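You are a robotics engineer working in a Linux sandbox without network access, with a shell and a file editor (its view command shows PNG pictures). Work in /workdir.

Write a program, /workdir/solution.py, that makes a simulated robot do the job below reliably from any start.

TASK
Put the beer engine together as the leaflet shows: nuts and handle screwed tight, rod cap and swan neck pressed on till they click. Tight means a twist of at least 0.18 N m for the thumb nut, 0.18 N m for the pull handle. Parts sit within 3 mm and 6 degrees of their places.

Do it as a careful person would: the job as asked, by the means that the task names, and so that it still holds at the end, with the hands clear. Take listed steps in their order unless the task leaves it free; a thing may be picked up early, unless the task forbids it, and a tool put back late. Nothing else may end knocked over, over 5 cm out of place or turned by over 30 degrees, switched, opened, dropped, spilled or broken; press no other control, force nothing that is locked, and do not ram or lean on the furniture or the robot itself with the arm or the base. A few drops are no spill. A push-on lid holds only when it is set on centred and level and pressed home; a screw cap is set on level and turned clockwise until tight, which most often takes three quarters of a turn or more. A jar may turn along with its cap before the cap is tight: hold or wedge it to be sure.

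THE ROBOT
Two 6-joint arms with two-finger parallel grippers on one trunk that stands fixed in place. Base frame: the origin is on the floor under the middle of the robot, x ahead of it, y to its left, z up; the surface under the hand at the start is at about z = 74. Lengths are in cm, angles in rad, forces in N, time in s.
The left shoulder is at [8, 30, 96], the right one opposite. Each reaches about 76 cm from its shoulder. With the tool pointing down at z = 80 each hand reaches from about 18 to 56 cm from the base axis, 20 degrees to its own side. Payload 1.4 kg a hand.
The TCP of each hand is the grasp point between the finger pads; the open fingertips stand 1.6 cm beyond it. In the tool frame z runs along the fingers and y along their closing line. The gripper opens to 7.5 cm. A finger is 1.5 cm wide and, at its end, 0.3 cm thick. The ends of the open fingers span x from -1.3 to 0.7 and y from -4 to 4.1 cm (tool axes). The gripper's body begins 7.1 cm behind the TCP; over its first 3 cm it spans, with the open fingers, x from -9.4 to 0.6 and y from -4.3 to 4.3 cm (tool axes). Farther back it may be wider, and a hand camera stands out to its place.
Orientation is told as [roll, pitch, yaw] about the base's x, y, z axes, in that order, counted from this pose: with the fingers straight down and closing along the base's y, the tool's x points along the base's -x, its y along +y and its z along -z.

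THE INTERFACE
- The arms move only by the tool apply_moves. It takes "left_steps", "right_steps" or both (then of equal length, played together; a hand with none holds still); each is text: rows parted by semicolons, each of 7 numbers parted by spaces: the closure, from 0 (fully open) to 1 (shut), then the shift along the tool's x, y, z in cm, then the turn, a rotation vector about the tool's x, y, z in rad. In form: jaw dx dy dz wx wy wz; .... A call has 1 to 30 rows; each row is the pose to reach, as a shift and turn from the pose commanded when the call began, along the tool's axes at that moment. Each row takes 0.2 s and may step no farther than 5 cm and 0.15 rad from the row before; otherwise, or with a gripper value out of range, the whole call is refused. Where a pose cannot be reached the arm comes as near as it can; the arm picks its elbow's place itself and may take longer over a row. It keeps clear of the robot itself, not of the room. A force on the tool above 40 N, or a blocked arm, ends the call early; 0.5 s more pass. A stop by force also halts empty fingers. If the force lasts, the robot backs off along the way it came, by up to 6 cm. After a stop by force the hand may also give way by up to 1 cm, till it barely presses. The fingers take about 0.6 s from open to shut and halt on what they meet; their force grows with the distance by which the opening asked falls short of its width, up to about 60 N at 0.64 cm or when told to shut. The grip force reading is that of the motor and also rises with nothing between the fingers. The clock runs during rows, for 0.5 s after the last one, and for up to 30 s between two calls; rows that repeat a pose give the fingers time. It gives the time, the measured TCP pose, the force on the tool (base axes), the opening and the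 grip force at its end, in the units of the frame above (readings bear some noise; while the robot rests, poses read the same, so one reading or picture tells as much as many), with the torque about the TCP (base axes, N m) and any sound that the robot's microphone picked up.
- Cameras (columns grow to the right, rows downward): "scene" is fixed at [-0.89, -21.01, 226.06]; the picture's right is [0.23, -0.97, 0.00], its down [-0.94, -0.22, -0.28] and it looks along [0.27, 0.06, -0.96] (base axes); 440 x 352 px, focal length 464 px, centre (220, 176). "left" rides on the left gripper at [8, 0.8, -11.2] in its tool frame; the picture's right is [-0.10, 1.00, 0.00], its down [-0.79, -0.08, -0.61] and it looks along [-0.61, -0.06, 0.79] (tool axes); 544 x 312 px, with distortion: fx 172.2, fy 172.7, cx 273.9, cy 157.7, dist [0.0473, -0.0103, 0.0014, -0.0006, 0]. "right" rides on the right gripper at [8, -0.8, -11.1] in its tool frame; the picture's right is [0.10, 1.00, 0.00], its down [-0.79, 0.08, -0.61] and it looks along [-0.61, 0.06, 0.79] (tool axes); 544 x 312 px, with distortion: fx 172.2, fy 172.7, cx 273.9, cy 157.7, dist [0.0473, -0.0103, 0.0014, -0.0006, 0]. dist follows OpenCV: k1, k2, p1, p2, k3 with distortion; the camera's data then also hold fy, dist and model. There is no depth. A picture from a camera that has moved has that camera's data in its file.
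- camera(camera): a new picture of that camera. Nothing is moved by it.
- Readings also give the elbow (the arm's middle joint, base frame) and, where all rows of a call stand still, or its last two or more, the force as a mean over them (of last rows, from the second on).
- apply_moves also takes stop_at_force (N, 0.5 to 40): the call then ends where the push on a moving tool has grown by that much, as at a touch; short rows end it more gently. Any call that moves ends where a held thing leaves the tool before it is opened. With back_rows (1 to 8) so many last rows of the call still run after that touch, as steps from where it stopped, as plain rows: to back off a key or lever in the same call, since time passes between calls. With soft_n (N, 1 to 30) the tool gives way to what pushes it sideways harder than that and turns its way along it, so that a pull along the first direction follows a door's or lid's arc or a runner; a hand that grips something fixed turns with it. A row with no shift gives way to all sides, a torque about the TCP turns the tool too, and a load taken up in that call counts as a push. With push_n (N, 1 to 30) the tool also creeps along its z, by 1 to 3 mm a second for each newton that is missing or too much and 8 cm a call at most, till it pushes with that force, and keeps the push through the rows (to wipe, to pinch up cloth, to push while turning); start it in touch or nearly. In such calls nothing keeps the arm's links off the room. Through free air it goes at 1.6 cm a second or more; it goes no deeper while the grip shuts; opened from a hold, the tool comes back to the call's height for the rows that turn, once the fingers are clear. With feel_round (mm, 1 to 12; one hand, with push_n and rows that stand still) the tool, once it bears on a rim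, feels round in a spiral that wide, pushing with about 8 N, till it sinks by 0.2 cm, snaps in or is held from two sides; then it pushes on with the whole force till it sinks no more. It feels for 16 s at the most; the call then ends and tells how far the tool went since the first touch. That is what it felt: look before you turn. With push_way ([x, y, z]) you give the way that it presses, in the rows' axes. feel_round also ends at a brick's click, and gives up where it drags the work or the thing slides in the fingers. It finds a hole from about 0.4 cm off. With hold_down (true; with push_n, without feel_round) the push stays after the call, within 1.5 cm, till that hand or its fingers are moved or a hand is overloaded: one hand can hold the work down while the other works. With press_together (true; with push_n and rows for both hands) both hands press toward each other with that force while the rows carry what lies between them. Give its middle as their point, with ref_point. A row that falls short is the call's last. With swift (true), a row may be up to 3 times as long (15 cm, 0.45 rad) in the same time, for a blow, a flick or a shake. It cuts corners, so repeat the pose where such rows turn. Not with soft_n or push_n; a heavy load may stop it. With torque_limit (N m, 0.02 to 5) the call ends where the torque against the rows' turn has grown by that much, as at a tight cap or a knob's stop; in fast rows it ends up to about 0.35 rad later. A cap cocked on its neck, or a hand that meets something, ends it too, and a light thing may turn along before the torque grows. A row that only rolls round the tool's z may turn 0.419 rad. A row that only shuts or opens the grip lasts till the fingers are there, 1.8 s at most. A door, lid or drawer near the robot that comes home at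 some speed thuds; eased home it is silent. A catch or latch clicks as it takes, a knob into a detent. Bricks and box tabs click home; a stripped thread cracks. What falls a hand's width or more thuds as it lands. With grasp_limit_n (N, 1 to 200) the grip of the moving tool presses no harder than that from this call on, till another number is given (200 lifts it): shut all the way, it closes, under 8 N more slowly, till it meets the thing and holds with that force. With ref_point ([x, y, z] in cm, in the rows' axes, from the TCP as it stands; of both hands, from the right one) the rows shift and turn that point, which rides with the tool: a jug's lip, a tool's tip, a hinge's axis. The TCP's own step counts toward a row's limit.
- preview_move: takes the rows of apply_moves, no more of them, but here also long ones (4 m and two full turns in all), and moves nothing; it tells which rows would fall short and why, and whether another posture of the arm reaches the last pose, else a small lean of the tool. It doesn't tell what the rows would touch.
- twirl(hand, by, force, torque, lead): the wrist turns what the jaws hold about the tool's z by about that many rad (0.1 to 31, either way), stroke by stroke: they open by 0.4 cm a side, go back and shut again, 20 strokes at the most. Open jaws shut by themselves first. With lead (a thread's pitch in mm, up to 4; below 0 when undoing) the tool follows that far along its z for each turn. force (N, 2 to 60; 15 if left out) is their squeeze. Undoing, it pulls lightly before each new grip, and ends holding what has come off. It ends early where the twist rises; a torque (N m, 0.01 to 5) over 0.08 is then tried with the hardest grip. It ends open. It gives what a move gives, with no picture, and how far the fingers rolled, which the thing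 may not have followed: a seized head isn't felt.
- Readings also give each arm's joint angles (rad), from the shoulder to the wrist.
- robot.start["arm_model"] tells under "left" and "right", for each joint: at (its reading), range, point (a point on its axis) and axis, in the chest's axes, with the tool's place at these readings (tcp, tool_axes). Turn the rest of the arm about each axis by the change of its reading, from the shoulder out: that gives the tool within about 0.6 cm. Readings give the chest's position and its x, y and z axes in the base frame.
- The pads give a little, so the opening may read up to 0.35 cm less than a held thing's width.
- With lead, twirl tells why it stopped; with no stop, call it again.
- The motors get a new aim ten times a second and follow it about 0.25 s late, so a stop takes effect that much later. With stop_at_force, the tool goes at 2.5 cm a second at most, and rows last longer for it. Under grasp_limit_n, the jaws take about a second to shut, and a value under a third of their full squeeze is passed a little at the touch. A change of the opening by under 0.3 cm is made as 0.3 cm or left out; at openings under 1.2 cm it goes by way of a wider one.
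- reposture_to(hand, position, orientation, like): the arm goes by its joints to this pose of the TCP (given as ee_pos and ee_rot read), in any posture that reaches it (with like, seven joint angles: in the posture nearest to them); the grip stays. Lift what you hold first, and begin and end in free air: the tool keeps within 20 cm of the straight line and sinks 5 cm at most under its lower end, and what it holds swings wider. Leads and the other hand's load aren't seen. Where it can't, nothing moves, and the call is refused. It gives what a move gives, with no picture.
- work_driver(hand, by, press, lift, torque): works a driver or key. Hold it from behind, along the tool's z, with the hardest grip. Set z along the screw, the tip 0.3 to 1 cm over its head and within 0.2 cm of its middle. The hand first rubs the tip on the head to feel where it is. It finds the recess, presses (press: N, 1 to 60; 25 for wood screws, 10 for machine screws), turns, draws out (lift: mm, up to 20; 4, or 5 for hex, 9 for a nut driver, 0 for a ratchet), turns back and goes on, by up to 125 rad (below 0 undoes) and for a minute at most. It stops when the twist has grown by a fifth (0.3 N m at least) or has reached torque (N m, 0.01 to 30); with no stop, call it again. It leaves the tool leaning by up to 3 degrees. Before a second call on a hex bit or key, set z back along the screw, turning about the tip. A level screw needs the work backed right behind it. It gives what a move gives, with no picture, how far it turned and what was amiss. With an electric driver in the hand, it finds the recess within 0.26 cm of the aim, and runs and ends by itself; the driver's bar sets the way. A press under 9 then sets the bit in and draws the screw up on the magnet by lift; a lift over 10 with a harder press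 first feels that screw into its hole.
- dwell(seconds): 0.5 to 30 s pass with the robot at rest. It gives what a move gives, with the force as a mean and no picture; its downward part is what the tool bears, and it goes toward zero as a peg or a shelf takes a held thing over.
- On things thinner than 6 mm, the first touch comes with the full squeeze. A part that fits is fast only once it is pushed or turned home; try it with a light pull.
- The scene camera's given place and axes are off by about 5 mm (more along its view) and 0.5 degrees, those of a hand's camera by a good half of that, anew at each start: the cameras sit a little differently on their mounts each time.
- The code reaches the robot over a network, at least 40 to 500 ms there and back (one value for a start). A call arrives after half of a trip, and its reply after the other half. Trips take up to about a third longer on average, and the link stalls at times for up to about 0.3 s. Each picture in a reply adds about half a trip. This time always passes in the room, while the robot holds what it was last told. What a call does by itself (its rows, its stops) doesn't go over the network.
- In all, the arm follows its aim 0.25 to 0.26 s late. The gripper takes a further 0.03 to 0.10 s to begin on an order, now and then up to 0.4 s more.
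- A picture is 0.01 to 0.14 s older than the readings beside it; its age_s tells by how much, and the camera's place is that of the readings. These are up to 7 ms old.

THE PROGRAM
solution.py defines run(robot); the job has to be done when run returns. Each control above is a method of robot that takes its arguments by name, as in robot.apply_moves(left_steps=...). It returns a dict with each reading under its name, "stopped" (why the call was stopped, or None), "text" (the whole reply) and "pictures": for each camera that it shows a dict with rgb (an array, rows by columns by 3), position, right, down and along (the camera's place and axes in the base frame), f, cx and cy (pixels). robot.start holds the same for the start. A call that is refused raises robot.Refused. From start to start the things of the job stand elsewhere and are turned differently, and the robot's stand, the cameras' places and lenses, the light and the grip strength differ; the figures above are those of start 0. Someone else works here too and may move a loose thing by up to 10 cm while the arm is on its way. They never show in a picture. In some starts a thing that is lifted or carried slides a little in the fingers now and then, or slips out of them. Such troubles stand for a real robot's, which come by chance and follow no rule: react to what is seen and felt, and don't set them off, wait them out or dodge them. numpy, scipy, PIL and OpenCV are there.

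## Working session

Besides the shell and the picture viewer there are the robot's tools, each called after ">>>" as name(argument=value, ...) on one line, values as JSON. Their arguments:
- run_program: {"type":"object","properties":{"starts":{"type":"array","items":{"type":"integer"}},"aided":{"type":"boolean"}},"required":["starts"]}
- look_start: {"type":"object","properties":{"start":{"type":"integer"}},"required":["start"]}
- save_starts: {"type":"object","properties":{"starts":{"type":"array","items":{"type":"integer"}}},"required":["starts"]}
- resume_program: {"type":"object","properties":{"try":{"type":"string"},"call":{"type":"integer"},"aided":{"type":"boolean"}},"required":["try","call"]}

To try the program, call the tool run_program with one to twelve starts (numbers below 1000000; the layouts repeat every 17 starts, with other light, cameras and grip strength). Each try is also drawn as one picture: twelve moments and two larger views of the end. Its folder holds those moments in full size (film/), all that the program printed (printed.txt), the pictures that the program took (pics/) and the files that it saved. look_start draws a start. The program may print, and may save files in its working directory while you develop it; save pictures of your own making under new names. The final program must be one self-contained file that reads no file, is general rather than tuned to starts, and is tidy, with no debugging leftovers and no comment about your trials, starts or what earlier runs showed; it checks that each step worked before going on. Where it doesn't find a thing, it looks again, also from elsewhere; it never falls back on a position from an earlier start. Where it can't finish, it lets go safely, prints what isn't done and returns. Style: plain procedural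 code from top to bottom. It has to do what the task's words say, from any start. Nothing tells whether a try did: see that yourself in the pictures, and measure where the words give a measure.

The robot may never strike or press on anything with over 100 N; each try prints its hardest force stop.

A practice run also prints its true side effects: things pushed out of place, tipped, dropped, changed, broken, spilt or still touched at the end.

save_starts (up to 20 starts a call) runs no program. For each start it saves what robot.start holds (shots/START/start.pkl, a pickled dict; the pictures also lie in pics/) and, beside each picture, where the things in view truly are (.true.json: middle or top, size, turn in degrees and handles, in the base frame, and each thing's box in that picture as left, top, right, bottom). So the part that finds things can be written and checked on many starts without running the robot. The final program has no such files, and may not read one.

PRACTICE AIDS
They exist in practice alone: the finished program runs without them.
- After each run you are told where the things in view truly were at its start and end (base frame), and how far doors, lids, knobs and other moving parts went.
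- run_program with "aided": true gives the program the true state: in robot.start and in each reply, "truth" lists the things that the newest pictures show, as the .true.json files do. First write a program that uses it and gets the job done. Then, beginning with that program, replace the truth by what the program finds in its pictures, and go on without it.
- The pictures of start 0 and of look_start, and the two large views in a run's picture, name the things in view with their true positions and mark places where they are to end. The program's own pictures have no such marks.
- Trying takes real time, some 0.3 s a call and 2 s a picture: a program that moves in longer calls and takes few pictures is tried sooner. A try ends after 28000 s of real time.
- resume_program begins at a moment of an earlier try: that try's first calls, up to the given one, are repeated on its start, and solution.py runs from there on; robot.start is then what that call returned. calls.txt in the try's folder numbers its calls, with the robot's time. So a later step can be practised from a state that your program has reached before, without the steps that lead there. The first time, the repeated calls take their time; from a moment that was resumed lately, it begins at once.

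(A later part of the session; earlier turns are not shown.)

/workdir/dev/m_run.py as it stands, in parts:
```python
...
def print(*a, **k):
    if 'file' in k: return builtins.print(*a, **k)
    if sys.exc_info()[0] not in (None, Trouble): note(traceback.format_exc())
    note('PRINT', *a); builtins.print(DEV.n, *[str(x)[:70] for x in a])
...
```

```bash
cd /workdir && cat src/30_vision.py src/40_models.py; cat dev/m_run.py
```

```text
# ---------------------------------------------------------------- pictures

def smoothed(rgb):
    return cv2.GaussianBlur(rgb.astype("f4"), (0, 0), 0.7) + 8


def prepare(picture):
    """A picture with its lens, its told pose and its colour gradients."""
    tone = 16 * np.sqrt(smoothed(picture["rgb"]))
    gx = cv2.Scharr(tone, -1, 1, 0, scale=1 / 32)
    gy = cv2.Scharr(tone, -1, 0, 1, scale=1 / 32)
    xx, xy, yy = (gx * gx).sum(2), (gx * gy).sum(2), (gy * gy).sum(2)
    grain = float(np.percentile(xx + yy, 35))
    slant = np.dstack([xx - yy, 2 * xy]) / (xx + yy + 8 * grain + 3)[..., None]
    axes = Rotation.from_matrix(np.stack([picture[k] for k in ("right", "down", "along")], 1)).as_matrix()
    return SimpleNamespace(
        rgb=picture["rgb"], gx=np.int16(64 * gx), gy=np.int16(64 * gy), grain=grain, slant=slant,
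        size=np.array(tone.shape[1::-1]), T=pose(picture["position"], axes),
        focal=np.float32([picture["f"], picture.get("fy", picture["f"])]),
        centre=np.float32([picture["cx"], picture["cy"]]) - 0.5, dist=np.float32(picture.get("dist", np.zeros(5))))


def lens(view, local):
    """Pixels of points given in the camera's frame; points out of sight land far outside."""
    z = np.maximum(local[..., 2], 1e-3)
    x, y = local[..., 0] / z, local[..., 1] / z
    r = x * x + y * y
    k1, k2, p1, p2, k3 = view.dist
    gain = 1 + r * (k1 + r * (k2 + r * k3))
    bent = np.stack([x * gain + 2 * p1 * x * y + p2 * (r + 2 * x * x),
                     y * gain + p1 * (r + 2 * y * y) + 2 * p2 * x * y], -1)
    return np.where((r < 3.6)[..., None], bent * view.focal + view.centre, -999)


def project(view, points):
    camera = view.T.astype(points.dtype)
    return lens(view, (points - camera[:3, 3]) @ camera[:3, :3])


def inside(view, pixels, border=2):
    return np.all((pixels >= border) & (pixels <= view.size - 1 - border), -1)


def sample(image, pixels):
    """Image values at pixels given as rows x columns x 2."""
    return cv2.remap(image, pixels.astype("f4"), None, cv2.INTER_LINEAR)


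def seen_edges(view, body, T, cover=None):
    """The edge points of a shape that this view shows: index, place, pixel and normal in the picture."""
    eye = view.T[:3, 3]
    points, tangents, real = outline(body, carry(inverse(T), [eye])[0])
    points, tangents = carry(T, points), tangents @ T[:3, :3].T
    pixels = project(view, points)
    run = project(view, points + 0.02 * tangents) - pixels
    depth = length(points - eye)
    keep = np.flatnonzero(real & inside(view, pixels, 3) & (length(run) * depth > 0.006 * view.focal[0]))
    if len(keep):
        hits = first_hits(gather([(body, T)]), eye, points[keep], -0.02).min(0)
        if cover is not None:
            hits = np.minimum(hits, first_hits(cover, eye, points[keep], 0.1).min(0) + 0.25 / depth[keep])
        keep = keep[hits > 1 - 0.03 / depth[keep]]
    return keep, points[keep], pixels[keep], unit(run[keep]) @ np.array([[0, 1], [-1, 0]])


def find_edges(view, pixels, normals, reach):
    """Looks along each normal for the picture's edge; gives its offset in pixels and a weight."""
    offsets = np.arange(-np.ceil(2 * reach) - 1, np.ceil(2 * reach) + 2) / 2
    tangents = normals @ np.array([[0, 1], [-1, 0]])
    spots = pixels[:, None] + offsets[:, None] * normals[:, None]
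    gx, gy = (sum(sample(g, spots + s * tangents[:, None]) / 192 for s in (-1, 0, 1)) for g in (view.gx, view.gy))
    across = np.sum((gx * normals[:, :1, None] + gy * normals[:, 1:, None]) ** 2, 2)
    along = np.sum((gx * tangents[:, :1, None] + gy * tangents[:, 1:, None]) ** 2, 2)
    power = np.sqrt(across)
    left, middle, right = power[:, :-2], power[:, 1:-1], power[:, 2:]
    clear = (np.maximum(across - 3 * along, 0) / (across + 5 * view.grain + 3))[:, 1:-1]
    merit = clear * ((middle >= left) & (middle > right)) * middle ** 0.3 * np.exp(-(offsets[1:-1] / reach) ** 2)
    pick = np.arange(len(pixels)), merit.argmax(1)
    curve = np.minimum(left - 2 * middle + right, -1e-6)[pick]
    found = offsets[1:-1][pick[1]] + np.clip(0.25 * (left - right)[pick] / curve, -0.25, 0.25)
    return found, clear[pick] * (merit[pick] > 0)


def pixel_slopes(view, points, pixels, frame):
    """How the pixels move with a shift and turn of the points in the frame's axes (n x 2 x 6)."""
    axes = frame[:3, :3].T
    moves = np.concatenate([np.broadcast_to(axes[:, None], (3,) + points.shape),
                            np.cross(axes[:, None], points - frame[:3, 3])])
    return np.moveaxis(project(view, points + 1e-4 * moves) - pixels, 0, -1) / 1e-4


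def agreement(view, pixels, normals, blur=0.0):
    """How well the picture's edges run across the normals at these pixels, from -1 to 1 each."""
    field = cv2.GaussianBlur(view.slant, (0, 0), blur) if blur else view.slant
    doubled = np.stack([normals[..., 0] ** 2 - normals[..., 1] ** 2, 2 * normals[..., 0] * normals[..., 1]], -1)
    return np.sum(sample(field, pixels) * doubled, -1)


def moved(T, frame, step):
    """A pose after a shift and turn that are given in the frame."""
    return frame @ twist(step) @ inverse(frame) @ T


def refine(pairs, frame, start, reaches):
    """Moves shapes onto the edges of pictures by robust least squares.

    Each pair is a view, the solids that may hide things in it, a shape, its pose and its play. The
    unknowns x have a standard normal prior, and move the shape against that view by play @ x in the frame.
    """
    x = np.array(start, float)
    for reach in reaches:
        rows = [np.zeros((0, len(x) + 3))]
        for number, (view, cover, body, T, play) in enumerate(pairs):
            _, points, pixels, normals = seen_edges(view, body, moved(T, frame, play @ x), cover)
            if len(points):
                slope = pixel_slopes(view, points, pixels, frame @ pose((play @ x)[:3]))
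                rows.append(np.column_stack([np.einsum("ni,nij->nj", normals, slope) @ play,
                                             *find_edges(view, pixels, normals, reach), [number] * len(points)]))
        rows = np.vstack(rows)
        A, (offsets, clear, owner), step = rows[:, :-3], rows[:, -3:].T, 0 * x
        for scale in (0.7 * reach, 0.45 * reach, 0.3 * reach):
            weights = 0.6 * clear / (1 + ((offsets - A @ step) / scale) ** 2) ** 2 / max(1, reach / 2) ** 2
            known = A.T @ (A * weights[:, None]) + np.eye(len(x))
            step = np.linalg.solve(known, A.T @ (weights * offsets) - x)
        x += step
    support = np.bincount(owner.astype(int), clear * np.exp(-((offsets - A @ step) / 0.9) ** 2), len(pairs))
    counts = np.bincount(owner.astype(int), minlength=len(pairs))
    return SimpleNamespace(x=x, doubt=np.linalg.inv(known), counts=counts, scores=support / (counts + 8),
                           count=counts.sum(), score=support.sum() / (counts.sum() + 8))


def ray_play(view, body, T, frame):
    """A shift along the sight line that stands for the doubt about how large a shape looks."""
    way = carry(T, [body.edges[:, :3].mean(0)])[0] - view.T[:3, 3]
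    return np.r_[0.07 * way @ frame[:3, :3] / np.ptp(body.edges[:, :3], axis=0).max(), 0, 0, 0]


def fit(sights, body, T, frame, play, tries=3, loose=False):
    """Searches the prior's range for the pose that suits the (view, cover) pairs best and refines it.

    A loose fit does not trust the shape's apparent size. The result holds the play that is left.
    """
    play = np.diag(play)[:, np.array(play) > 0] if np.ndim(play) == 1 else play
    n, seen = play.shape[1], []
    for view, cover in sights:
        _, points, pixels, normals = seen_edges(view, body, T, cover)
        thin = slice(None, None, len(points) // 250 + 1)
        if len(points):
            seen.append((view, points[thin], normals[thin],
                         pixel_slopes(view, points[thin], pixels[thin], frame) @ play))
    starts = [np.zeros(n)]
    sway = max([np.median(length(np.einsum("ni,nij->nj", normals, slope))) for _, _, normals, slope in seen] + [0])
    if sway > 0.8 and tries > 1:
        chance = np.random.default_rng(0)
        crowd = chance.normal(0, 1.2, (900, n))
        for blur, scatter in ((min(sway / 4, 3), 0.4), (min(sway / 8, 2), 0.2), (0.7, 0)):
            moves = moved(np.eye(4), frame, crowd @ play.T)
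            merit = np.hstack([agreement(view, project(view, carry(moves, points)), normals, blur)
                               for view, points, normals, _ in seen]).mean(1)
            best = crowd[np.argsort(-merit * np.exp(-0.01 * np.sum(crowd ** 2, 1)))[:60]]
            crowd = np.vstack([best, np.repeat(best, 12, 0) + chance.normal(0, scatter, (720, n))])
        for x in best:
            apart = [np.sqrt(np.mean((seen[0][3] @ (x - other)) ** 2)) for other in starts[1:]]
            if len(starts) < tries and min(apart + [9]) > 1.5:
                starts.append(x)
    pairs = [(view, cover, body, T, np.hstack([play, np.outer(ray_play(view, body, T, frame), loose * own)]))
             for (view, cover), own in zip(sights, np.eye(len(sights)))]
    found = max((refine(pairs, frame, np.r_[x, np.zeros(len(sights))], (4, 2.5, 1.6)) for x in starts),
                key=lambda f: f.score * np.exp(-0.01 * f.x @ f.x))
    found = refine(pairs, frame, found.x, (1.6, 1.4))
    found.T, found.play = moved(T, frame, play @ found.x[:n]), play @ np.linalg.cholesky(found.doubt[:n, :n])
    return found


# ---------------------------------------------------------------- the things of the job

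WHITE, RED, BLUE, GREEN, BRASS, BLACK, STEEL, GLASS, WOOD, MAROON, GREY, MOTLEY = range(12)
SIDEWAYS = spin(EX, 90 * DEG)
ROUND = spin(EZ, np.arange(72) * 5 * DEG)
POST, STUD, OUTLET, TRAY = 8.55, 4.33, -4.57, -11.35


def loop(corners):
    return [line(a, b) for a, b in zip(corners, corners[1:] + corners[:1])]


def base_shape():
    post = shift(POST)
    solids = (box(-17.45, 12.48, -5.91, 5.91, 0, 2.07, MAROON) + disc(2.25, 2.07, 3.52, STEEL, bore=0.6)
              + box(-2.51, 2.51, -2.27, 2.27, 2.07, 2.93, BRASS, post)
              + box(-2.15, 2.15, -1.87, 1.87, 2.93, 13.4, BLACK, post)
              + box(-19.77, -17.45, -1.09, 1.09, 0, 0.2, BRASS) + box(12.48, 14.8, -1.09, 1.09, 0, 0.2, BRASS))
    marks = loop([(0, -5.96, 0.29), (6.5, -5.96, 0.29), (6.5, -5.96, 1.57), (0, -5.96, 1.57)])
    for side in (-1, 1):
        solids += disc(0.3, 2.07, 12.65, STEEL, shift(y=side * STUD))
        solids += box(-1.98, 1.98, side * 1.29, side * 1.98, 13.4, 15.91, BRASS, post)
        marks += [circle(0.49, shift(POST, side * y, 14.74) @ SIDEWAYS) for y in (1.29, 1.98)]
        for end in (-1, 1):
            corner = shift(TRAY + end * 5.15, side * 2.91)
            solids += box(0, end * 0.3, side * 0.3, -side * 1.37, 2.07, 2.69, BRASS, corner)
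            solids += box(0, -end * 1.37, 0, side * 0.3, 2.07, 2.69, BRASS, corner)
    return shape(solids, marks)


def head_shape():
    solids = (box(-2.79, 2.79, -5.5, 5.5, 0.4, 1.5, BLACK) + box(-3.7, -2.79, -1.08, 1.08, 0.4, 1.5, BLACK)
              + disc(2.25, 0, 0.4, BLACK, rims=(1, 0)) + disc(1.19, 0.42, 2.58, BRASS, shift(OUTLET), bore=0.6))
    holes = [circle(0.76, shift(z=1.5))] + [circle(0.36, shift(0, side * STUD, 1.5)) for side in (-1, 1)]
    return shape(solids, holes)


def rocker_shape():
    solids = (box(-2.15, 2.15, -1.2, 1.2, 0, 2.35, STEEL) + box(-9.75, -2.15, -0.98, 0.98, 0, 0.88, STEEL)
              + box(-0.73, 0.73, -0.73, 0.73, 2.35, 3.49, STEEL) + disc(0.27, 3.49, 5.13, STEEL))
    holes = [circle(0.46, shift(0, side * 1.2, 1.33) @ SIDEWAYS) for side in (-1, 1)]
    return shape(solids, holes + [circle(0.39, shift(-POST, 0, 0.88))])


def neck_shape():
    bow = [(3.26 * np.cos(a) - 3.26, 0, 12.82 + 3.26 * np.sin(a)) for a in np.linspace(0, np.pi, 11)]
    return shape(disc(0.84, 1.55, 3.42, STEEL) + pipe([(0, 0, 3.42)] + bow + [(-6.5, 0, 9.6)], 0.41, STEEL)
                 + disc(0.7, 8.25, 9.6, WHITE, shift(-6.5)) + disc(0.51, 0, 1.57, STEEL))


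def clip_shape():
    rims = [circle(r, shift(0, y, 4.45) @ SIDEWAYS, 1.14) for r, y in ((3.46, -2.85), (3.46, -3.19), (3.2, -3.22))]
    square = loop([(-0.81, -0.81, 1.13), (0.81, -0.81, 1.13), (0.81, 0.81, 1.13), (-0.81, 0.81, 1.13)])
    oval = [s for z, r in ((3.75, 3.2), (4.45, 3.43), (5.15, 3.2))
            for y0, y1, colour in ((2.85, 3.1, BRASS), (3.1, 3.19, GREEN))
            for s in disc(r, y0, y1, colour, shift(z=z) @ SIDEWAYS)]
    return shape(disc(1.5, 0, 1.13, BRASS) + box(-1, 1, -3.19, -1.1, 0, 1.13, BRASS), rims + square, oval)


def handle_shape():
    grip = [(1.13, 4.0), (1.09, 6.2), (1.46, 9.8), (1.82, 13.5), (1.41, 16.5)]
    knob = [(0.6, 17.45), (0.88, 18.15), (0.7, 18.7), (0.3, 19.0)]
    return shape(disc(1.48, 0, 2.05, BRASS, top=1.65) + disc(1.65, 2.05, 2.68, BRASS, top=1.18, rims=(0, 1))
                 + disc(1.18, 2.68, 4.0, BRASS, top=1.34, rims=(0, 1)) + lathe(grip, BLACK)
                 + disc(1.43, 16.5, 16.9, BRASS) + lathe(knob, BRASS))


def board_shape():
    rails = [s for x in (-8.2, -5) for s in box(x - 0.3, x + 0.3, -3.4, 3.4, 2, 2.78, WOOD)]
    return shape(box(-11, 11, -6, 6, 0, 2, WOOD) + rails + box(0, 3, 0.7, 1.5, 2, 2.37, WOOD))


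def tipped(*angles):
    """The directions that point up in a round part that is tipped by these degrees."""
    return [np.array([np.sin(a * DEG), 0, np.cos(a * DEG)]) for a in angles]


def on_axis(*heights):
    return [(0, 0, z) for z in heights]


def resting(body, ups):
    """The poses in which a shape touches the ground with each of these directions pointing up."""
    rests = pose(axes=[upright_to(up).T for up in ups])
    rests[:, 2, 3] = -carry(rests, outline(body, 1e3 * EY)[0])[..., 2].min(1)
    return rests


def model(body, sites, ups, spins=ROUND, squeeze=40, weight=0, rolls=()):
    """A kind of part.

    Sites are the places to grip it: closing line, width, worth and points. Ups are the directions
    that may point up when it lies on the table. Spins are the turns that leave it looking the same.
    Rolls are the widths of the grips in which it may turn about its own z.
    """
    sides = outline(body, 1e3 * EY)[0]
    return SimpleNamespace(shape=body, sites=sites, rests=resting(body, ups), spins=spins, squeeze=squeeze, weight=weight,
                           rolls=rolls, grips={}, middle=(sides.min(0) + sides.max(0)) / 2, span=np.ptp(sides, axis=0))


KINDS = {
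    "sealing ring": model(
        shape(disc(2.9, 0, 0.5, RED, bore=2.37)),
        [(EY, 0.53, 1, [(0, y, z) for y in (-2.635, 2.635) for z in (0.55, 0.7, 0.85)])], tipped(0), squeeze=15),
    "inlet poppet": model(
        shape(disc(0.57, 0, 1.17, WHITE) + disc(1.4, 1.17, 1.52, WHITE) + disc(0.64, 1.52, 2.65, WHITE)),
        [(EY, 1.28, 1, on_axis(2.3, 2.55, 2.8)), (EY, 2.8, 0.4, on_axis(1.3, 1.6, 2)), (EY, 1.12, 0.8, on_axis(0, 0.4))],
        tipped(0, 54, 90, 124, 180), squeeze=25),
    "pump cylinder": model(
        shape(disc(2.72, 0, 7.5, GLASS, bore=2.33)),
        [(EY, 5.44, 1, on_axis(1, 2.5, 4, 5, 6, 6.8))], tipped(0, 90), squeeze=25),
    "piston": model(
        shape(disc(2.25, 0, 1.77, WHITE) + disc(2.25, 1.77, 2.15, BLACK) + disc(2.25, 2.15, 2.5, WHITE)
              + disc(0.48, 2.5, 9.69, STEEL) + disc(0.33, 9.69, 12, STEEL)),
        [(EY, 0.96, 1, on_axis(4.5, 6, 7.5, 8.5)), (EY, 0.66, 0.7, on_axis(11.2))], tipped(0, 101, 90), squeeze=55),
    "cylinder head": model(
        head_shape(),
        [(EX, 5.58, 1, [(0, y, z) for y in (-4.2, -3.2, -2.4, 2.4, 3.2, 4.2) for z in (0.5, 0.9, 1.3)]),
         (EZ, 1.1, 0.6, [(x, y, 0.95) for x in (-2, 0, 2) for y in (-4.5, -3.3, 3.3, 4.5)])],
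        [EZ, unit(np.array([-0.15, 0, -1])), -EX, EY, -EY], ROUND[:1], 55),
    "thumb nut": model(
        shape(disc(0.78, 0, 0.47, BRASS) + disc(1.3, 0.47, 1.58, BRASS, bore=0.28)),
        [(EY, 2.6, 1, on_axis(0.3, 0.7, 1.0, 1.3, 1.6))], tipped(0, 90, 180)),
    "gland bush": model(
        shape(disc(0.7, 0, 0.98, BLUE, bore=0.52) + disc(1.2, 0.98, 2.19, BLUE, bore=0.52)),
        [(EY, 2.4, 1, on_axis(0.8, 1.2, 1.6, 2.0))], tipped(0, 90, 180)),
    "rocker arm": model(
        rocker_shape(),
        [(EX, 1.46, 0.8, on_axis(3.0, 3.5, 3.8)), (EX, 4.3, 1, on_axis(1.6, 2.0, 2.4)),
         (EY, 2.4, 1, on_axis(1.2, 1.8)), (EY, 1.96, 0.7, [(-3.8, 0, z) for z in (0.4, 1.0)]),
         (EZ, 0.88, 0.6, [(-3.8, y, 0.44) for y in (-0.3, 0.3)])],
        [EZ, EY, -EY], ROUND[:1], 55),
    "rod cap": model(
        shape(disc(0.92, 0, 1.45, RED) + disc(0.92, 1.45, 1.8, RED, top=0.36, rims=(0, 0))),
        [(EY, 1.84, 1, on_axis(0.4, 0.8, 1.1, 1.4))], tipped(0, 90, 160), squeeze=55),
    "pivot pin": model(
        shape(disc(0.39, 0, 4.35, STEEL) + disc(0.83, 4.35, 6.16, BRASS)),
        [(EY, 1.64, 1, on_axis(5.0, 5.4, 5.8)), (EY, 0.78, 0.4, on_axis(2.6))], tipped(90, 84, 180)),
    "drip catcher": model(
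        shape(box(-5, 5, -2.8, 2.8, 0, 1.95, STEEL)),
        [(EY, 5.6, 1, [(x, 0, z) for x in (-3.5, -2, 0, 2, 3.5) for z in (1.3, 1.9)]),
         (EZ, 1.95, 0.6, [(x, y, 0.97) for x in (-3, 0, 3) for y in (-2, 2)])],
        [EZ, EY, -EY], ROUND[::36], 55),
    "swan neck": model(
        neck_shape(),  # Best gripped so that the hand's own camera sees which way the spout points.
        [(ROUND[a // 5, :3, 0], 0.88, worth * {0: 0.3, 15: 0.6, 30: 1}.get(a, 0.12), on_axis(z))
         for a in range(0, 180, 15) for z, worth in ((6, 1), (8.5, 0.9), (11, 0.5))],
        [EY, -EY], ROUND[:1], 55, rolls=(0.88,)),
    "pump clip": model(
        clip_shape(),
        [(EY, 0.34, 1, [(x, -3.02, z) for x, z in ((0, 6.9), (-1.6, 6.3), (1.6, 6.3), (-2.2, 4.7), (2.2, 4.7))]),
         (EX, 6.86, 0.25, [(0, -1.7, z) for z in (2.9, 3.4, 3.9, 4.4)]), (EX, 3.0, 0.5, on_axis(0.6, 1.2))],
        [EZ, EY, unit(np.array([0, -0.85, -0.5]))], ROUND[:1], rolls=(3.0, 6.86)),
    "pull handle": model(
        handle_shape(), [(EY, 3.64, 1, on_axis(13.4)), (EY, 2.88, 0.6, on_axis(16.7)), (EY, 3.3, 0.6, on_axis(1.4))],
        tipped(0, 89), squeeze=55, weight=3.8),
}
FIRM = ("cylinder head", "thumb nut", "gland bush", "rocker arm", "rod cap", "pivot pin", "pump clip")
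BASE = base_shape()
PEG_BOARD = board_shape()
PARTS_BLOCK = shape(box(-10, 10, -7.5, 7.5, 0, 2, WOOD))
SHEET = spin(EX, -27 * DEG)
# Other things: what shows of each, and the room that it takes. The leaflet is told by its foot against the table.
BYSTANDERS = [("leaflet", shape([], loop(list(carry(SHEET, [(-21, 0, 0), (21, 0, 0), (21, 0, 29.7), (-21, 0, 29.7)]))),
                                box(-21, 21, 0.1, 0.6, 0.8, 6, WHITE, SHEET) + box(-21, 21, -3, -0.8, 0.1, 0.3, GREY)),
               shape([], unseen=box(-21.5, 21.5, -0.4, 1, -1, 30, MOTLEY, SHEET) + box(-18, 18, 4, 19, 0, 7, MOTLEY))),
              ("tin", shape(disc(3.6, 0, 10.2, RED)), shape(disc(3.9, 0, 10.5, MOTLEY)))]
# What each holder holds: the part, its pose on the holder, and how deep it is sunk in it.
HOLDERS = [("parts block", PARTS_BLOCK, [("swan neck", shift(6.15, 4, 0.25), 1.8)]),
           ("peg board", PEG_BOARD, [("sealing ring", shift(-6.5, 0, 2.78), 0), ("pull handle", shift(7.5, 2, 2.15), 1.4),
                                     ("pivot pin", shift(1.55, 1.85, 2.85) @ SIDEWAYS, 0)])]
LOOSE_PARTS = ("cylinder head", "drip catcher", "pump clip", "piston", "thumb nut", "thumb nut", "gland bush", "rod cap",
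               "inlet poppet", "rocker arm", "pump cylinder")
# dev main: RESUME=None or checkpoint glob
import builtins, resource, sys
def print(*a, **k):
    if 'file' in k: return builtins.print(*a, **k)
    if sys.exc_info()[0] not in (None, Trouble): note(traceback.format_exc())
    note('PRINT', *a); builtins.print(DEV.n, *[str(x)[:70] for x in a])
def rss(): return resource.getrusage(0).ru_maxrss // 1000, round(time.process_time())
def found_line(th):
    ts = DEV.truth.get(th.name) or [t for k, v in DEV.truth.items() if th.name in k for t in v]
    c = centre_of(th)[:3, 3] if th.kind else th.T[:3, 3]; e = ''
    if ts and th.name != 'leaflet':
        t = min(ts, key=lambda t: length((t['centre'] - c)[:2])); e = f"err {(c - t['centre']).round(1)} true tilt {t['tilt']} yaw {t['yaw']}"
    return f"{th.name} {c.round(1)} tilt {np.degrees(np.arccos(np.clip(th.T[2,2],-1,1))):.0f} yaw {np.degrees(heading(th.T)):.0f} merit {getattr(th,'merit',0):.2f} sure {th.sure} {e}"
_find_things = find_things
def find_things(views):
    keep('survey', views=views); _find_things(views)
    for th in world.things: note('FOUND', found_line(th))
def _rank(r, views, part, poses):
    note('rank', len(views), found_line(part), np.array([f.merit for f in r]))
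    if len(views) < 5:
        for v in views:
            f = fit([(v, cover(v, part))], part.shape, part.T, centre_of(part), (.4, .4, .2, 0, 0, .05), 5, True); note('   own', (f.T - part.T)[:3, 3], round(f.score, 2), v.picture.get('age_s'))
        keep('v close ' + part.name, views=views, part=part); snap('close ' + part.name, views, centre_of(part)[:3, 3], max(3, .7 * part.kind.span.max()), [part])
    elif len(views) < 16: keep('resurvey', views=views, part=part)
wrap_fn('rank', _rank)
wrap_fn('find_at_seat', lambda r, part, step: note('ATSEAT', part.name, eng(r.T), f'score {r.score:.2f} merit {r.merit:.2f}', truth_of(part)))
wrap_fn('find_again', lambda r, part, step: note('AGAIN', found_line(part), 'placed', part.placed))
wrap_fn('find_large', lambda r, views, name, body: note('LARGE', name, f'{r.score:.2f}', r.T[:3, 3], round(np.degrees(heading(r.T)))))
_recover = recover
def recover(part, step):
    keep('trouble', k=[s is step for s in STEPS].index(True), part=part); _recover(part, step)
_insert = insert
def insert(part, step, move):
    k = [s is step for s in STEPS].index(True)
    keep(f'brought {k}', k=k, part=part); gap = _insert(part, step, move); note('SEATED', part.name, round(gap, 2), eng(part.T)); return gap
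def run(robot):
    try:
        first = 0
        if robot.start['t'] > 0:
            d = thaw(glob.glob('/workdir/runs/' + RESUME.replace('@', os.getcwd().split('_')[-1]))[0], robot); first = d.get('k', 13)
            if 'part' in d:
                part, step = d['part'], STEPS[first]; part.sure = 'trouble' not in RESUME
                carry_out(step, part); first += 1
        else:
            keep_truth(robot.start); begin(robot)
            note('calibrated', len(world.sightings), 'engine', world.engine[:3, 3], np.degrees(heading(world.engine)), [(np.degrees(a.offsets), a.base[:3, 3]) for a in world.arms])
        for k in range(first, LAST + 1):
            keep(f'before {k}', k=k); note('STEP', k, STEPS[k].name, rss())
            carry_out(STEPS[k], next(t for t in world.things if t.name == STEPS[k].name and not t.placed))
        print('done')
    except Trouble as e:
        print('STOP', e)
    except Exception:
        note(traceback.format_exc()); builtins.print(traceback.format_exc().strip().split("\n")[-1][:150]); return
    clear_hands()
```

```bash
cd /workdir && cat dev/lg.py | head -40; cat dev/sum.py | head -60; ls runs/052_start37 | head -20
```

```text
#!/usr/bin/env python3
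# lg.py run[:start] [from] [to] [all] : compact log
import sys,glob,re
r=sys.argv[1].split(':'); a=int(sys.argv[2]) if len(sys.argv)>2 else 0; b=int(sys.argv[3]) if len(sys.argv)>3 else 1e9; al=len(sys.argv)>4
for run in sorted(glob.glob(f'/workdir/runs/{int(r[0]):03d}_'+(f'start{r[1]}' if len(r)>1 else '*'))):
  print('==',run.split('/')[-1])
  for l in open(run+'/log.txt'):
    m=re.match(r'\[(\d+) (\d+)s \d+r\] (.*)',l)
    if not m:
        if l.strip() and not l.startswith('  '): print(l.rstrip()[:150])
        continue
    n=int(m[1]); t=re.sub(r' *(force )?stops so far.*?(?=heard|$)','',m[3])
    if not a<=n<=b or t.startswith('engine seen') and 'None' not in t or t.startswith('Traceback'): continue
    if t.startswith('  .') and not al and not re.search(r'w [\d.]+ +\S',t): continue
    t=re.sub(r' yaw -?[\d.]+ \(est -?\d+\)','',t); t=re.sub(r' x \[[^\]]*\]','',t); t=re.sub(r'\] \[[\d ]+\]',']',t)
    t=re.sub(r' +',' ',t).replace('[ ','[').replace(' ]',']').replace(' 0.',' .').replace('[0.','[.').replace('-0.','-.').replace('est-true','e-t').replace('true tilt','tt').replace('scores','sc')
    t=re.sub(r'^measure [a-z ]+','m ',t); t=re.sub(r'^(sight|load) [a-z ]+score',r'\1',t)
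    t=re.sub(r'\(the readings.*|; the commanded pose.*?one|stopped in row.*?hand\):|\| sup.*','',t) if not al else t
    if not al and (t.startswith('sight') or t.startswith(' own') or t.startswith('rank')): continue
    print(n,t[:150])
#!/usr/bin/env python3
# sum.py run : one line per step
import sys,glob,re
r=sys.argv[1].split(':')
for run in sorted(glob.glob(f'/workdir/runs/{int(r[0]):03d}_'+(f'start{r[1]}' if len(r)>1 else '*'))):
    out=[];cur=None
    for l in open(run+'/log.txt'):
        m=re.match(r'\[(\d+) (\d+)s \d+r\] (.*)',l)
        if not m: continue
        t=m[3]
        if t.startswith('STEP'): cur=dict(k=t.split()[1],n=m[1],m=0,p='',t=0,h=''); out.append(cur)
        if not cur: continue
        if t.startswith('measure'): cur['m']+=1
        if t.startswith('PLAN'): cur['p']+=re.search(r' (l|r)(eft|ight) ',t)[1]
        if t.startswith('PRINT') and 'done' not in t: cur['t']+=1
        h=re.search(r'heard: (\w+)',t)
        if h and h[1]!='snap': cur['h']+='/'+h[1]
    print(run.split('_')[-1],' '.join(f"{c['k']}@{c['n']}:{c['p']}{c['m']}{'!'*c['t']}{c['h']}" for c in out))
calls.txt
ck
film
film.png
log.txt
moves.txt
pics
printed.txt
snaps
solution.py
```

```bash
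cd /workdir && grep -n "STEP" runs/052_start37/*.txt | head -20; cat dev/build.py; ls dev
```

```text
runs/052_start37/log.txt:146:[79 186s 650r] STEP 0 sealing ring (327, 105)
runs/052_start37/log.txt:184:[118 236s 711r] STEP 1 inlet poppet (327, 111)
runs/052_start37/log.txt:219:[152 273s 752r] STEP 2 pump cylinder (327, 115)
runs/052_start37/log.txt:257:[190 318s 809r] STEP 3 piston (327, 121)
runs/052_start37/log.txt:304:[238 371s 878r] STEP 4 cylinder head (327, 127)
runs/052_start37/log.txt:362:[301 444s 974r] STEP 5 thumb nut (369, 135)
runs/052_start37/log.txt:435:[379 676s 1235r] STEP 6 thumb nut (369, 142)
runs/052_start37/log.txt:649:[602 1187s 1851r] STEP 7 gland bush (369, 152)
runs/052_start37/log.txt:701:[659 1244s 1931r] STEP 8 rocker arm (369, 160)
runs/052_start37/log.txt:782:[745 1339s 2063r] STEP 9 rod cap (369, 170)
runs/052_start37/log.txt:816:[779 1381s 2117r] STEP 10 pivot pin (369, 174)
runs/052_start37/log.txt:857:[820 1426s 2168r] STEP 11 drip catcher (453, 182)
runs/052_start37/log.txt:896:[860 1472s 2226r] STEP 12 swan neck (453, 191)
runs/052_start37/log.txt:947:[915 1532s 2323r] STEP 13 pump clip (453, 198)
runs/052_start37/log.txt:1013:[984 1619s 2434r] STEP 14 pull handle (453, 208)
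#!/usr/bin/env python3
# build.py            -> final solution (src only)
# build.py main.py [K=V ...] -> src + dev hooks + that main
import sys,glob
s=''.join(open(f).read() for f in sorted(glob.glob('/workdir/src/*.py')))
if len(sys.argv)>1:
    s+=open('/workdir/dev/hooks.py').read()+'\n'+''.join(f"{a.split('=')[0]} = {a.split('=',1)[1]}\n" for a in sys.argv[2:])+open(sys.argv[1]).read()
compile(s,'solution.py','exec'); open('/workdir/solution.py','w').write(s); print(len(s.split('\n')),'lines')
build.py
cal.py
crude.py
dim_models.py
dims.py
dims_base.py
e1.py
ed.py
explib.py
feas.py
found.py
hooks.py
kin.py
ld.py
lg.py
lib.py
m_clip.py
m_exp.py
m_flex.py
m_run.py
mem.sh
off.py
pc.py
remeasure.py
sn.py
steps.py
sum.py
tilt.py
v.py
vision_old.py
```

```bash
cd /workdir && python3 dev/lg.py 52:37 795 821 all; cat dev/hooks.py | head -150
```

```text
== 052_start37
795  . r 6 at [9.24 -8.73 15.12] F [-3 0 0] w 1.67 
797 m [8.35 -2.56 14.53] z[.2 -57.3] yaw-.0 sc [.47 .39 .4 .44] e-t [-.38 -1.18 -.08] tt 90 z [87.4, 89.8] 
798  . r 5 at [9.37 -8.75 15.32] F [-4 -1 0] w 1.67 
800 m [8.62 -2.43 14.75] z[-.1 -57.3] yaw-.4 sc [.48 .41 .41 .42] e-t [-.35 -1.13 -.07] tt 90 z [87.6, 90.0] 
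801  . r 4 at [9.28 -8.27 15.38] F [-4 0 0] w 1.67 
802  . r 4 at [9.3 -7.48 15.38] F [-3 -1 -1] w 1.67 
804 m [8.66 -1.23 14.8] z[-.9 -57.3] yaw-1.2 sc [.48 .34 .4 .34] e-t [-.36 -1.23 -.02] tt 89 z [87.6, 90.0] 
805  . r 4 at [9.32 -6.85 15.5] F [-4 0 0] w 1.67 
806  . r 6 at [9.26 -6.09 15.41] F [-5 -1 -1] w 1.67 
807  . r 5 at [9.3 -5.36 15.46] F [-3 -1 0] w 1.67 
808  . r 5 at [9.27 -4.57 15.44] F [-3 -1 0] w 1.67 
809  . r 5 at [9.21 -3.91 15.44] F [-5 -1 0] w 1.67 
810  . r 2 at [9.17 -3.88 15.41] F [-7 -3 2] w 1.67 
811  . r 1 at [9.2 -3.86 15.37] F [-6 -3 1] w 1.67 
812  . r 1 at [9.22 -3.86 15.33] F [-16 -3 0] w 1.67 
813  . r 1 at [9.23 -3.89 15.3] F [-14 -3 -2] w 1.67 
815 m [8.38 2.41 14.62] z[.5 -57.3] yaw1.2 sc [.5 .39 .38 .23] e-t [-.21 -1.17 -.13] tt 90 z [87.6, 90.0] 
815 SEATED pivot pin -.02 [8.38 2.41 14.62] z[.5 -57.3] yaw1.2
816  . r 2 at [9.27 -4.11 15.44] F [6 1 -2] w 1.67 
817  . r 1 at [9.24 -4.04 15.43] F [4 1 1] w 2.38 
818  . r 4 at [11.4 -5.78 17.34] F [4 1 -1] w 2.38 
820 CHECK pivot pin [8.57 2.16 14.68] z[.3 -57.3] yaw0.3 sc [.34 .43] e-t [-.26 -1.14 -.15] tt 92 z [87.5, 90.1]
820 STEP 11 drip catcher (453, 182)
820 PLAN drip catcher left score .40 final True width 5.6 tilt 42 az -73 G [1.4 . 2.31]
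821  . l 11 at [-41.77 -27.22 11.81] F [-1 -1 0] w 6.98 


# ================================================================ DEV LAYER
import os, pickle, time, traceback, copy, glob
np.set_printoptions(precision=2, suppress=True, linewidth=200)
DEV = SimpleNamespace(n=0, t=0, log=None, truth={}, t0=time.time(), snaps=0, quiet=False)
BOSS=[(57.4,-13),(52.5,16),(51.6,17.2),(63,8),(58.5,3),(62,-3),(57.5,8),(56.5,-2),(60,7),(62.5,-2),(57.5,3),(57,-13),(56,1),(57,7),(62.5,9),(62.5,-12),(62.5,-13)]

def note(*a):
    if DEV.log is None: DEV.log = open('log.txt', 'a')
    print(f'[{DEV.n} {DEV.t:.0f}s {time.time()-DEV.t0:.0f}r]', *a, file=DEV.log, flush=True)

def six(T):
    v = untwist(T); return f'{v[:3]} {np.degrees(v[3:]).round(1)}'

def eng(T):
    L = inverse(world.engine) @ T
    return f'{L[:3,3]} z{np.degrees(L[:2,2]).round(1)} yaw{np.degrees(heading(L)):.1f}'

def keep_truth(r):
    tr = r.get('truth') if isinstance(r, dict) else None
    if tr:
        tr = tr['things'] if isinstance(tr, dict) else tr
        DEV.last = tr
        for name in {t['name'] for t in tr}:
            new = [t for t in tr if t['name'] == name]
            old = DEV.truth.get(name, [])
            if name == 'thumb nut' and len(new) == 1 and old:
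                old = sorted(old, key=lambda t: -length(np.array(t['centre']) - new[0]['centre']))
                if len(old) == 2 or length(np.array(old[0]['centre']) - new[0]['centre']) > 1: new = new + old[:1]
            DEV.truth[name] = new

def truth_of(part):
    c = centre_of(part)[:3, 3]
    ts = [t for t in getattr(DEV, 'last', []) if t['name'] == part.name]
    if not ts: return ''
    t = min(ts, key=lambda t: length(t['centre'] - c))
    return f"est-true {c - t['centre']} true tilt {t['tilt']} yaw {t['yaw']} (est {np.degrees(heading(part.T)):.0f}) z {t['foot_top_z']}"

_call = call
def call(name, **a):
    r = _call(name, **a)
    DEV.n += 1; DEV.t = r.get('t', DEV.t); keep_truth(r)
    if name != 'camera':
        side = 'left' if 'left_steps' in a or a.get('hand') == 'left' else 'right'; arm = world.arms[side == 'right']
        opts = {k: v for k, v in a.items() if not k.endswith('_steps')}
        rows = a.get(side + '_steps', '').count(';') + 1
        extra = [l for l in r['text'].split('\n') if l.strip() and not l.startswith(('t:', 'left_', 'right_', 'chest')) and 'joints allow' not in l]
        if not DEV.quiet or r['stopped']:
            note('  .', side[0], rows, opts or '', 'at', (inverse(world.engine) @ now(arm))[:3, 3] if hasattr(world, 'engine') else '', 'F', arm.force.round().astype(int), 'w', arm.width, r['stopped'] or '', ' '.join(extra)[:260])
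    return r

_prepare = prepare
def prepare(picture):
    v = _prepare(picture); v.picture = picture; return v

def crop(view, focus, half, drawn=(), n=360):
    eye = view.T[:3, 3]; d = unit(focus - eye); r = unit(np.cross(d, EZ)); dn = np.cross(d, r); D = length(focus - eye)
    g = np.linspace(-half, half, n); P = focus + g[None, :, None] * r + g[:, None, None] * dn
    uv = project(view, P).astype('f4')
    im = cv2.remap(view.picture['rgb'][:, :, ::-1], uv[..., 0], uv[..., 1], cv2.INTER_LANCZOS4)
    im = np.ascontiguousarray((255 * (im / 255.) ** .7).astype('u1'))
    for k, (body, T, cov) in enumerate(drawn):
        _, pts, _, _ = seen_edges(view, body, T, cov)
        for p in pts:
            w = (p - eye) * D / ((p - eye) @ d); u, v = (np.array([w @ r, w @ dn]) / half + 1) / 2 * (n - 1)
            if 0 <= u < n - 1 and 0 <= v < n - 1: im[int(v):int(v)+2, int(u):int(u)+2] = [(0, 255, 0), (0, 255, 255), (255, 0, 255), (255, 255, 0)][k % 4]
    return im

def snap(tag, views, focus, half, things=()):
    os.makedirs('snaps', exist_ok=True)
    ims = [crop(v, focus, half, [(BASE, world.engine, cover(v, BASE)) if t is BASE else (t.shape, t.T, cover(v, t)) for t in things if t is not None]) for v in views]
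    im = np.ascontiguousarray(np.hstack(ims)); cv2.putText(im, f'{DEV.n} {tag}', (3, 13), 0, .45, (0, 255, 0), 1)
    DEV.snaps += 1
    cv2.imwrite(f'snaps/{DEV.n:04d}_{DEV.snaps%10}_{tag.replace(" ", "_")}.jpg', im, [1, 92])

def freeze(obj):
    class P(pickle.Pickler):
        def persistent_id(self, o):
            return ids.get(id(o))
    ids = {id(world.robot): ('robot',), id(BASE): ('BASE',), id(PEG_BOARD): ('PEG_BOARD',), id(PARTS_BLOCK): ('PARTS_BLOCK',)}
    for name, k in KINDS.items(): ids[id(k)] = ('kind', name); ids[id(k.shape)] = ('shape', name)
    def gather_views(o):
        if isinstance(o, (list, tuple)): [gather_views(x) for x in o]
        elif isinstance(o, dict): [gather_views(x) for x in o.values()]
        elif hasattr(o, 'slant'):
            for f in ('gx', 'gy', 'slant'): ids[id(getattr(o, f))] = ('none',)
    gather_views(obj); gather_views(list(vars(world).values()))
    import io; b = io.BytesIO(); P(b).dump(obj); return b.getvalue()

def thaw(path, robot=None):
    class U(pickle.Unpickler):
        def persistent_load(self, k):
            return {'robot': lambda: robot, 'none': lambda: None, 'kind': lambda: KINDS[k[1]], 'shape': lambda: KINDS[k[1]].shape}.get(k[0], lambda: globals()[k[0]])()
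    d = U(open(path, 'rb')).load()
    vars(world).clear(); vars(world).update(d['world']); DEV.n = d['n']; DEV.truth = d.get('truth', {}); DEV.last = d.get('last', [])
    def mend(o):
        if isinstance(o, (list, tuple)): [mend(x) for x in o]
        elif isinstance(o, dict): [mend(x) for x in o.values()]
        elif hasattr(o, 'slant') and o.slant is None:
            v = _prepare(o.picture)
            for f in ('rgb', 'gx', 'gy', 'slant'): setattr(o, f, getattr(v, f))
    vars(world).setdefault('chance', np.random.default_rng(0)); vars(world).setdefault('clicked', False); vars(world).setdefault('table', table_top((17, -76), (100, 76)))
    for t in world.things:
        if getattr(t, 'kind', None): t.shape = t.kind.shape
    for a in world.arms:
        for k, v in dict(synced=9, bent=0, bearing=0, way_back=None).items(): vars(a).setdefault(k, v)
        a.balls = hand_balls(a.mount)
    for t in world.things:
        for k, v in dict(failures=[], doubts=0, sure=True, score=.3, lift=(getattr(t, 'sunk', 0) + 2.5) * EZ, lean=.025 if getattr(t, 'sunk', 0) else .008).items(): vars(t).setdefault(k, v)
        if hasattr(t, 'move'): vars(t.move).setdefault('aside', np.zeros(3)); vars(t.move).setdefault('in_hand', t.in_hand)
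    mend(d); return d

def keep(tag, **extra):
    os.makedirs('ck', exist_ok=True)
    open(f'ck/{DEV.n:04d}_{tag.replace(" ", "_")}.pkl', 'wb').write(freeze(dict(world=vars(world), n=DEV.n, truth=DEV.truth, last=getattr(DEV, 'last', []), **extra)))

def true_T(t):
    n=t['name']; c=np.array(t['centre'],float); R=spin(EZ,t['yaw']*DEG)
    if n not in KINDS: return pose((c[0],c[1],74))@R
    k=KINDS[n]
    if n=='pivot pin': R=R@SIDEWAYS
    elif t['tilt']>20: R=R@spin(EY,-t['tilt']*DEG)
    return pose(c)@R@pose(-k.middle)

def things_of(truth):
    out=[]
    for t in truth:
        k=KINDS.get(t['name'])
        out.append(new_thing(t['name'],k.shape if k else {'peg board':PEG_BOARD,'parts block':PARTS_BLOCK}.get(t['name']) or shape([],unseen=box(-t['size'][0]/2,t['size'][0]/2,-t['size'][1]/2,t['size'][1]/2,0,t['size'][2],GLASS)),true_T(t)))
        sunk={'swan neck':1.8,'pull handle':1.4}.get(t['name'],0)
        if sunk: out[-1].lift=(sunk+2.5)*EZ; out[-1].lean=.025
    return out

def wrap_fn(name, after):
    if name not in globals(): return
    f = globals()[name]
    def g(*a, **k):
        r = f(*a, **k); after(r, *a, **k); return r
    globals()[name] = g

def _sight(r, view, part, *a, **k):
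    note('sight', part.name, f'score {r.score:.2f}', r.counts, 'x', r.x.round(1), 'stand', (view.arm.stand @ inverse(view.arm.base))[:3, 3], truth_of(part))
    snap('sight ' + part.name, [view], centre_of(part)[:3, 3], max(2.5, .7 * part.kind.span.max()), [part])
    keep('v sight ' + part.name, views=[view], part=part)
wrap_fn('sight', _sight)
wrap_fn('sight_engine', lambda r, view: note('engine seen', view.arm.side, None if r is None else six(inverse(view.T) @ r)))

def _load(r, part, views, *a):
    view = views[0]
```

```bash
cd /workdir && cat > tmp/rel.py <<'E'
import glob,re,sys
import numpy as np
for name in sys.argv[2:]:
  print('--',name)
  for run in sorted(glob.glob(f'runs/{sys.argv[1]}_*')):
    L=open(run+'/log.txt').read().split('\n')
    for i,l in enumerate(L):
        if 'SEATED '+name in l:
            prev=[x for x in L[:i] if '  . ' in x][-1]; nxt=[x for x in L[i:] if '  . ' in x][:2]; ch=[x for x in L[i:] if 'CHECK' in x][:1]
            g=lambda x: re.search(r'at (\[.*?\]) F (\[.*?\])',x).groups()
            f=lambda s: np.array(s.strip('[]').split(),float)
            print(run[-7:], re.search(r'SEATED [a-z ]+ (.*?\])',l)[1], 'F',g(prev)[1],'ease',(f(g(nxt[0])[0])-f(g(prev)[0])).round(2),g(nxt[0])[1], 'check', re.search(r'(\[[^\]]*\]) z',ch[0])[1] if ch else '')
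E
python3 tmp/rel.py 052 'pivot pin' 'gland bush' piston | sed 's/  */ /g'
```

```text
-- pivot pin
start18 0.0 [ 8.49 2.39 14.71] F [-16 -3 1] ease [-0.12 -0.16 0.22] [ 3 1 -2] check [ 8.51 2.31 14.73]
start22 0.09 [ 8.4 2.3 14.88] F [-9 -4 0] ease [-0.09 -0.1 0.06] [3 0 0] check [ 8.54 2.21 14.73]
start23 0.01 [ 8.44 2.38 14.73] F [-9 0 -1] ease [-0.04 -0.02 0.19] [ 2 2 -2] check [ 8.55 2.37 14.74]
start25 0.04 [ 8.4 2.35 14.74] F [-13 -4 0] ease [-0.12 -0.24 0.04] [-1 0 0] check [ 8.55 2.14 14.73]
start30 0.13 [ 8.5 2.26 14.76] F [-11 -2 -2] ease [-0.1 -0.09 0.16] [ 2 2 -2] check [ 8.53 2.3 14.76]
start34 0.07 [ 8.38 2.32 14.71] F [-17 -2 0] ease [-0.08 -0.09 0.16] [ 4 -2 -2] check [ 8.53 2.32 14.75]
start36 0.08 [ 8.63 2.31 14.8 ] F [-9 1 -2] ease [0.07 0.02 0.11] [ 1 2 -2] check [ 8.56 2.31 14.75]
start37 -0.02 [ 8.38 2.41 14.62] F [-14 -3 -2] ease [ 0.04 -0.22 0.14] [ 6 1 -2] check [ 8.57 2.16 14.68]
start41 0.03 [ 8.29 2.36 14.77] F [-19 -4 1] ease [-0.09 0. 0.16] [ 3 0 -2] check [ 8.55 2.39 14.74]
start44 0.03 [ 8.39 2.36 14.71] F [-13 -2 -1] ease [-0.04 -0.04 0.07] [2 0 1] check [ 8.53 2.2 14.75]
start45 0.04 [ 8.45 2.35 14.73] F [-19 0 0] ease [0.06 0.05 0.18] [ 3 0 -1] check [ 8.54 2.41 14.73]
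start48 0.07 [ 8.4 2.32 14.84] F [-18 -6 1] ease [-0.15 -0.14 0.07] [1 0 0] check [ 8.54 2.32 14.73]
-- gland bush
start18 0.15 [ 0.12 0.1 10.47] F [-1 3 21] ease [-0.04 -0.11 -0.03] [3 2 1] check [ 0.06 0.01 10.31]
start22 0.02 [-0.06 0.18 10.34] F [-5 -3 13] ease [-0.14 -0.15 -0.08] [-1 -1 1] check [ 0.03 0.04 10.39]
start23 0.09 [ 0.02 0.11 10.41] F [-2 0 13] ease [-0.02 -0.04 -0.03] [-6 3 0] check [ 0.03 0. 10.42]
start25 0.07 [ 0.04 0.21 10.39] F [-4 2 24] ease [0.02 0.05 0. ] [-6 3 -1] check [ 0. -0.02 10.1 ]
start30 0.09 [ 0.01 0.05 10.41] F [ 0 0 16] ease [ 0.03 -0.13 -0.09] [-5 4 -1] check [ 0.02 0.02 10.4 ]
start34 0.08 [-0.1 0.08 10.4 ] F [-2 3 20] ease [-0.24 0.17 -0.11] [ 4 -4 2] check [-0.02 0.01 10.41]
start36 0.07 [ 0.07 0.07 10.39] F [ 2 1 16] ease [-0.06 -0.02 0.07] [ 0 -1 -2] check [ 0.02 0.05 10.36]
start37 0.04 [ 0.02 0.18 10.36] F [-2 1 13] ease [-0.08 -0.12 -0.12] [-8 5 0] check [ 0.01 0.02 10.37]
start41 0.07 [ 0.04 0.02 10.39] F [-4 2 10] ease [ 0.03 -0.12 0.06] [-8 5 -1] check [ 0.02 0.02 10.37]
start44 0.02 [ 0.15 0.08 10.34] F [-3 2 21] ease [ 0. -0.06 -0.11] [-2 -1 -2] check [ 0.03 0.02 10.29]
start45 0.04 [-0.02 0.08 10.36] F [-2 -2 16] ease [ 0.13 -0.13 -0.07] [-6 -2 -1] check [ 0.01 0.01 10.37]
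start48 0.07 [-0.02 0.06 10.39] F [-2 2 22] ease [ 0.14 -0.06 0.03] [-9 5 0] check [-0.03 -0. 10.4 ]
-- piston
start18 0.1 [-0.05 0.03 3.88] F [-2 0 17] ease [ 0.03 -0.24 -0.08] [-4 1 -2] check [-0.05 0.05 3.89]
start22 0.13 [0.02 0.14 3.91] F [ 5 -1 9] ease [ 0. -0.1 0.07] [ 1 0 -3] check [-0. 0.12 3.88]
start23 0.08 [0.06 0.16 3.86] F [ 1 0 14] ease [-0.05 -0.07 -0.08] [1 0 0] check [0.03 0.18 3.85]
start25 0.05 [0.01 0.12 3.83] F [-4 2 22] ease [ 0.12 -0.02 -0.05] [-8 4 -1] check [-0.04 0.09 3.84]
start30 0.07 [-0.05 0.05 3.85] F [-4 1 12] ease [-0.03 -0.13 -0.06] [-2 1 -2] check [-0.05 0.09 3.86]
start34 0.06 [-0.12 -0.01 3.84] F [-3 0 23] ease [0.02 0.01 0.04] [-1 -1 3] check [-0.08 0.03 3.85]
start36 0.09 [-0.09 0.11 3.87] F [ 2 -1 12] ease [-0.14 -0.06 0.02] [ 1 -1 -1] check [0.04 0.07 3.85]
start37 0.08 [0.03 0.18 3.86] F [-2 0 11] ease [-0.06 -0.14 -0.05] [ 8 0 -4] check [0.05 0.15 3.83]
start41 0.07 [-0.11 0.13 3.85] F [-3 -1 12] ease [ 0.1 -0.18 -0.07] [5 2 0] check [-0.04 0.05 3.86]
start44 0.06 [-0.01 0.17 3.84] F [-6 2 13] ease [-0.07 -0.14 -0.15] [-4 2 1] check [-0.03 0.11 3.85]
start45 0.1 [-0.07 0.04 3.88] F [ 0 -2 17] ease [ 0.11 -0.09 0.01] [ 4 -1 3] check [-0.05 0.01 3.87]
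start48 0.06 [-0.07 -0. 3.84] F [-2 2 20] ease [-0.27 0.18 0.09] [ 6 -3 -1] check [-0.05 0.01 3.85]
```

```bash
cd /workdir && cat > tmp/chk.py <<'E'
import glob,re,sys,collections
import numpy as np
seat={'sealing ring':2.07,'inlet poppet':2.5,'pump cylinder':2.57,'piston':3.78,'cylinder head':9.76,'thumb nut':11.31,'gland bush':10.32,'rocker arm':13.56,'rod cap':14.62,'pivot pin':2.39,'drip catcher':2.07,'swan neck':10.76,'pump clip':15.91,'pull handle':17.12}
D=collections.defaultdict(list)
for r in sys.argv[1:]:
  for run in sorted(glob.glob(f'runs/{r}_*')):
    L=open(run+'/log.txt').read().split('\n')
    for i,l in enumerate(L):
        if 'CHECK' in l and any(('STEP' in x or 'PRINT' in x) for x in L[i+1:i+2]):
            m=re.search(r'CHECK ([a-z ]+) \[(.*?)\]',l); v=np.array(m[2].split(),float)
            D[m[1]].append(seat[m[1]]-v[1] if m[1]=='pivot pin' else v[2]-seat[m[1]])
for k,v in D.items(): print(k,len(v),np.sort(v).round(2)[[0,1,2,len(v)//2,-4,-3,-2,-1]])
E
python3 tmp/chk.py 052 051 050 049 048 047 046
```

```text
sealing ring 24 [-0.03 -0.02 -0.01  0.02  0.03  0.05  0.86  0.91]
inlet poppet 24 [-0.07 -0.07 -0.06 -0.03  0.16  0.17  0.17  0.18]
pump cylinder 24 [-0.02 -0.01 -0.01  0.03  0.06  0.07  0.07  0.08]
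piston 26 [0.02 0.03 0.05 0.08 0.11 0.12 0.17 0.33]
cylinder head 24 [-0.05 -0.02  0.04  0.08  0.09  0.1   0.11  0.11]
thumb nut 52 [-0.1  -0.1  -0.05  0.07  0.19  0.21  0.23  0.44]
gland bush 25 [-0.22 -0.1  -0.06  0.07  0.11  0.11  0.13  0.25]
rocker arm 24 [-0.02  0.02  0.02  0.06  0.08  0.08  0.11  0.15]
rod cap 24 [-0.07 -0.05 -0.02  0.02  0.06  0.07  0.07  0.08]
pivot pin 24 [-0.04 -0.02  0.    0.08  0.19  0.23  0.25  0.3 ]
drip catcher 24 [-0.11 -0.1  -0.09  0.06  0.09  0.09  0.13  0.2 ]
swan neck 22 [-0.12 -0.1  -0.09 -0.03  0.05  0.05  0.07  0.07]
pump clip 20 [-0.02 -0.01  0.04  0.15  0.24  0.24  0.3   0.3 ]
pull handle 23 [-0.04 -0.04 -0.04  0.09  0.18  0.19  0.19  0.2 ]
```

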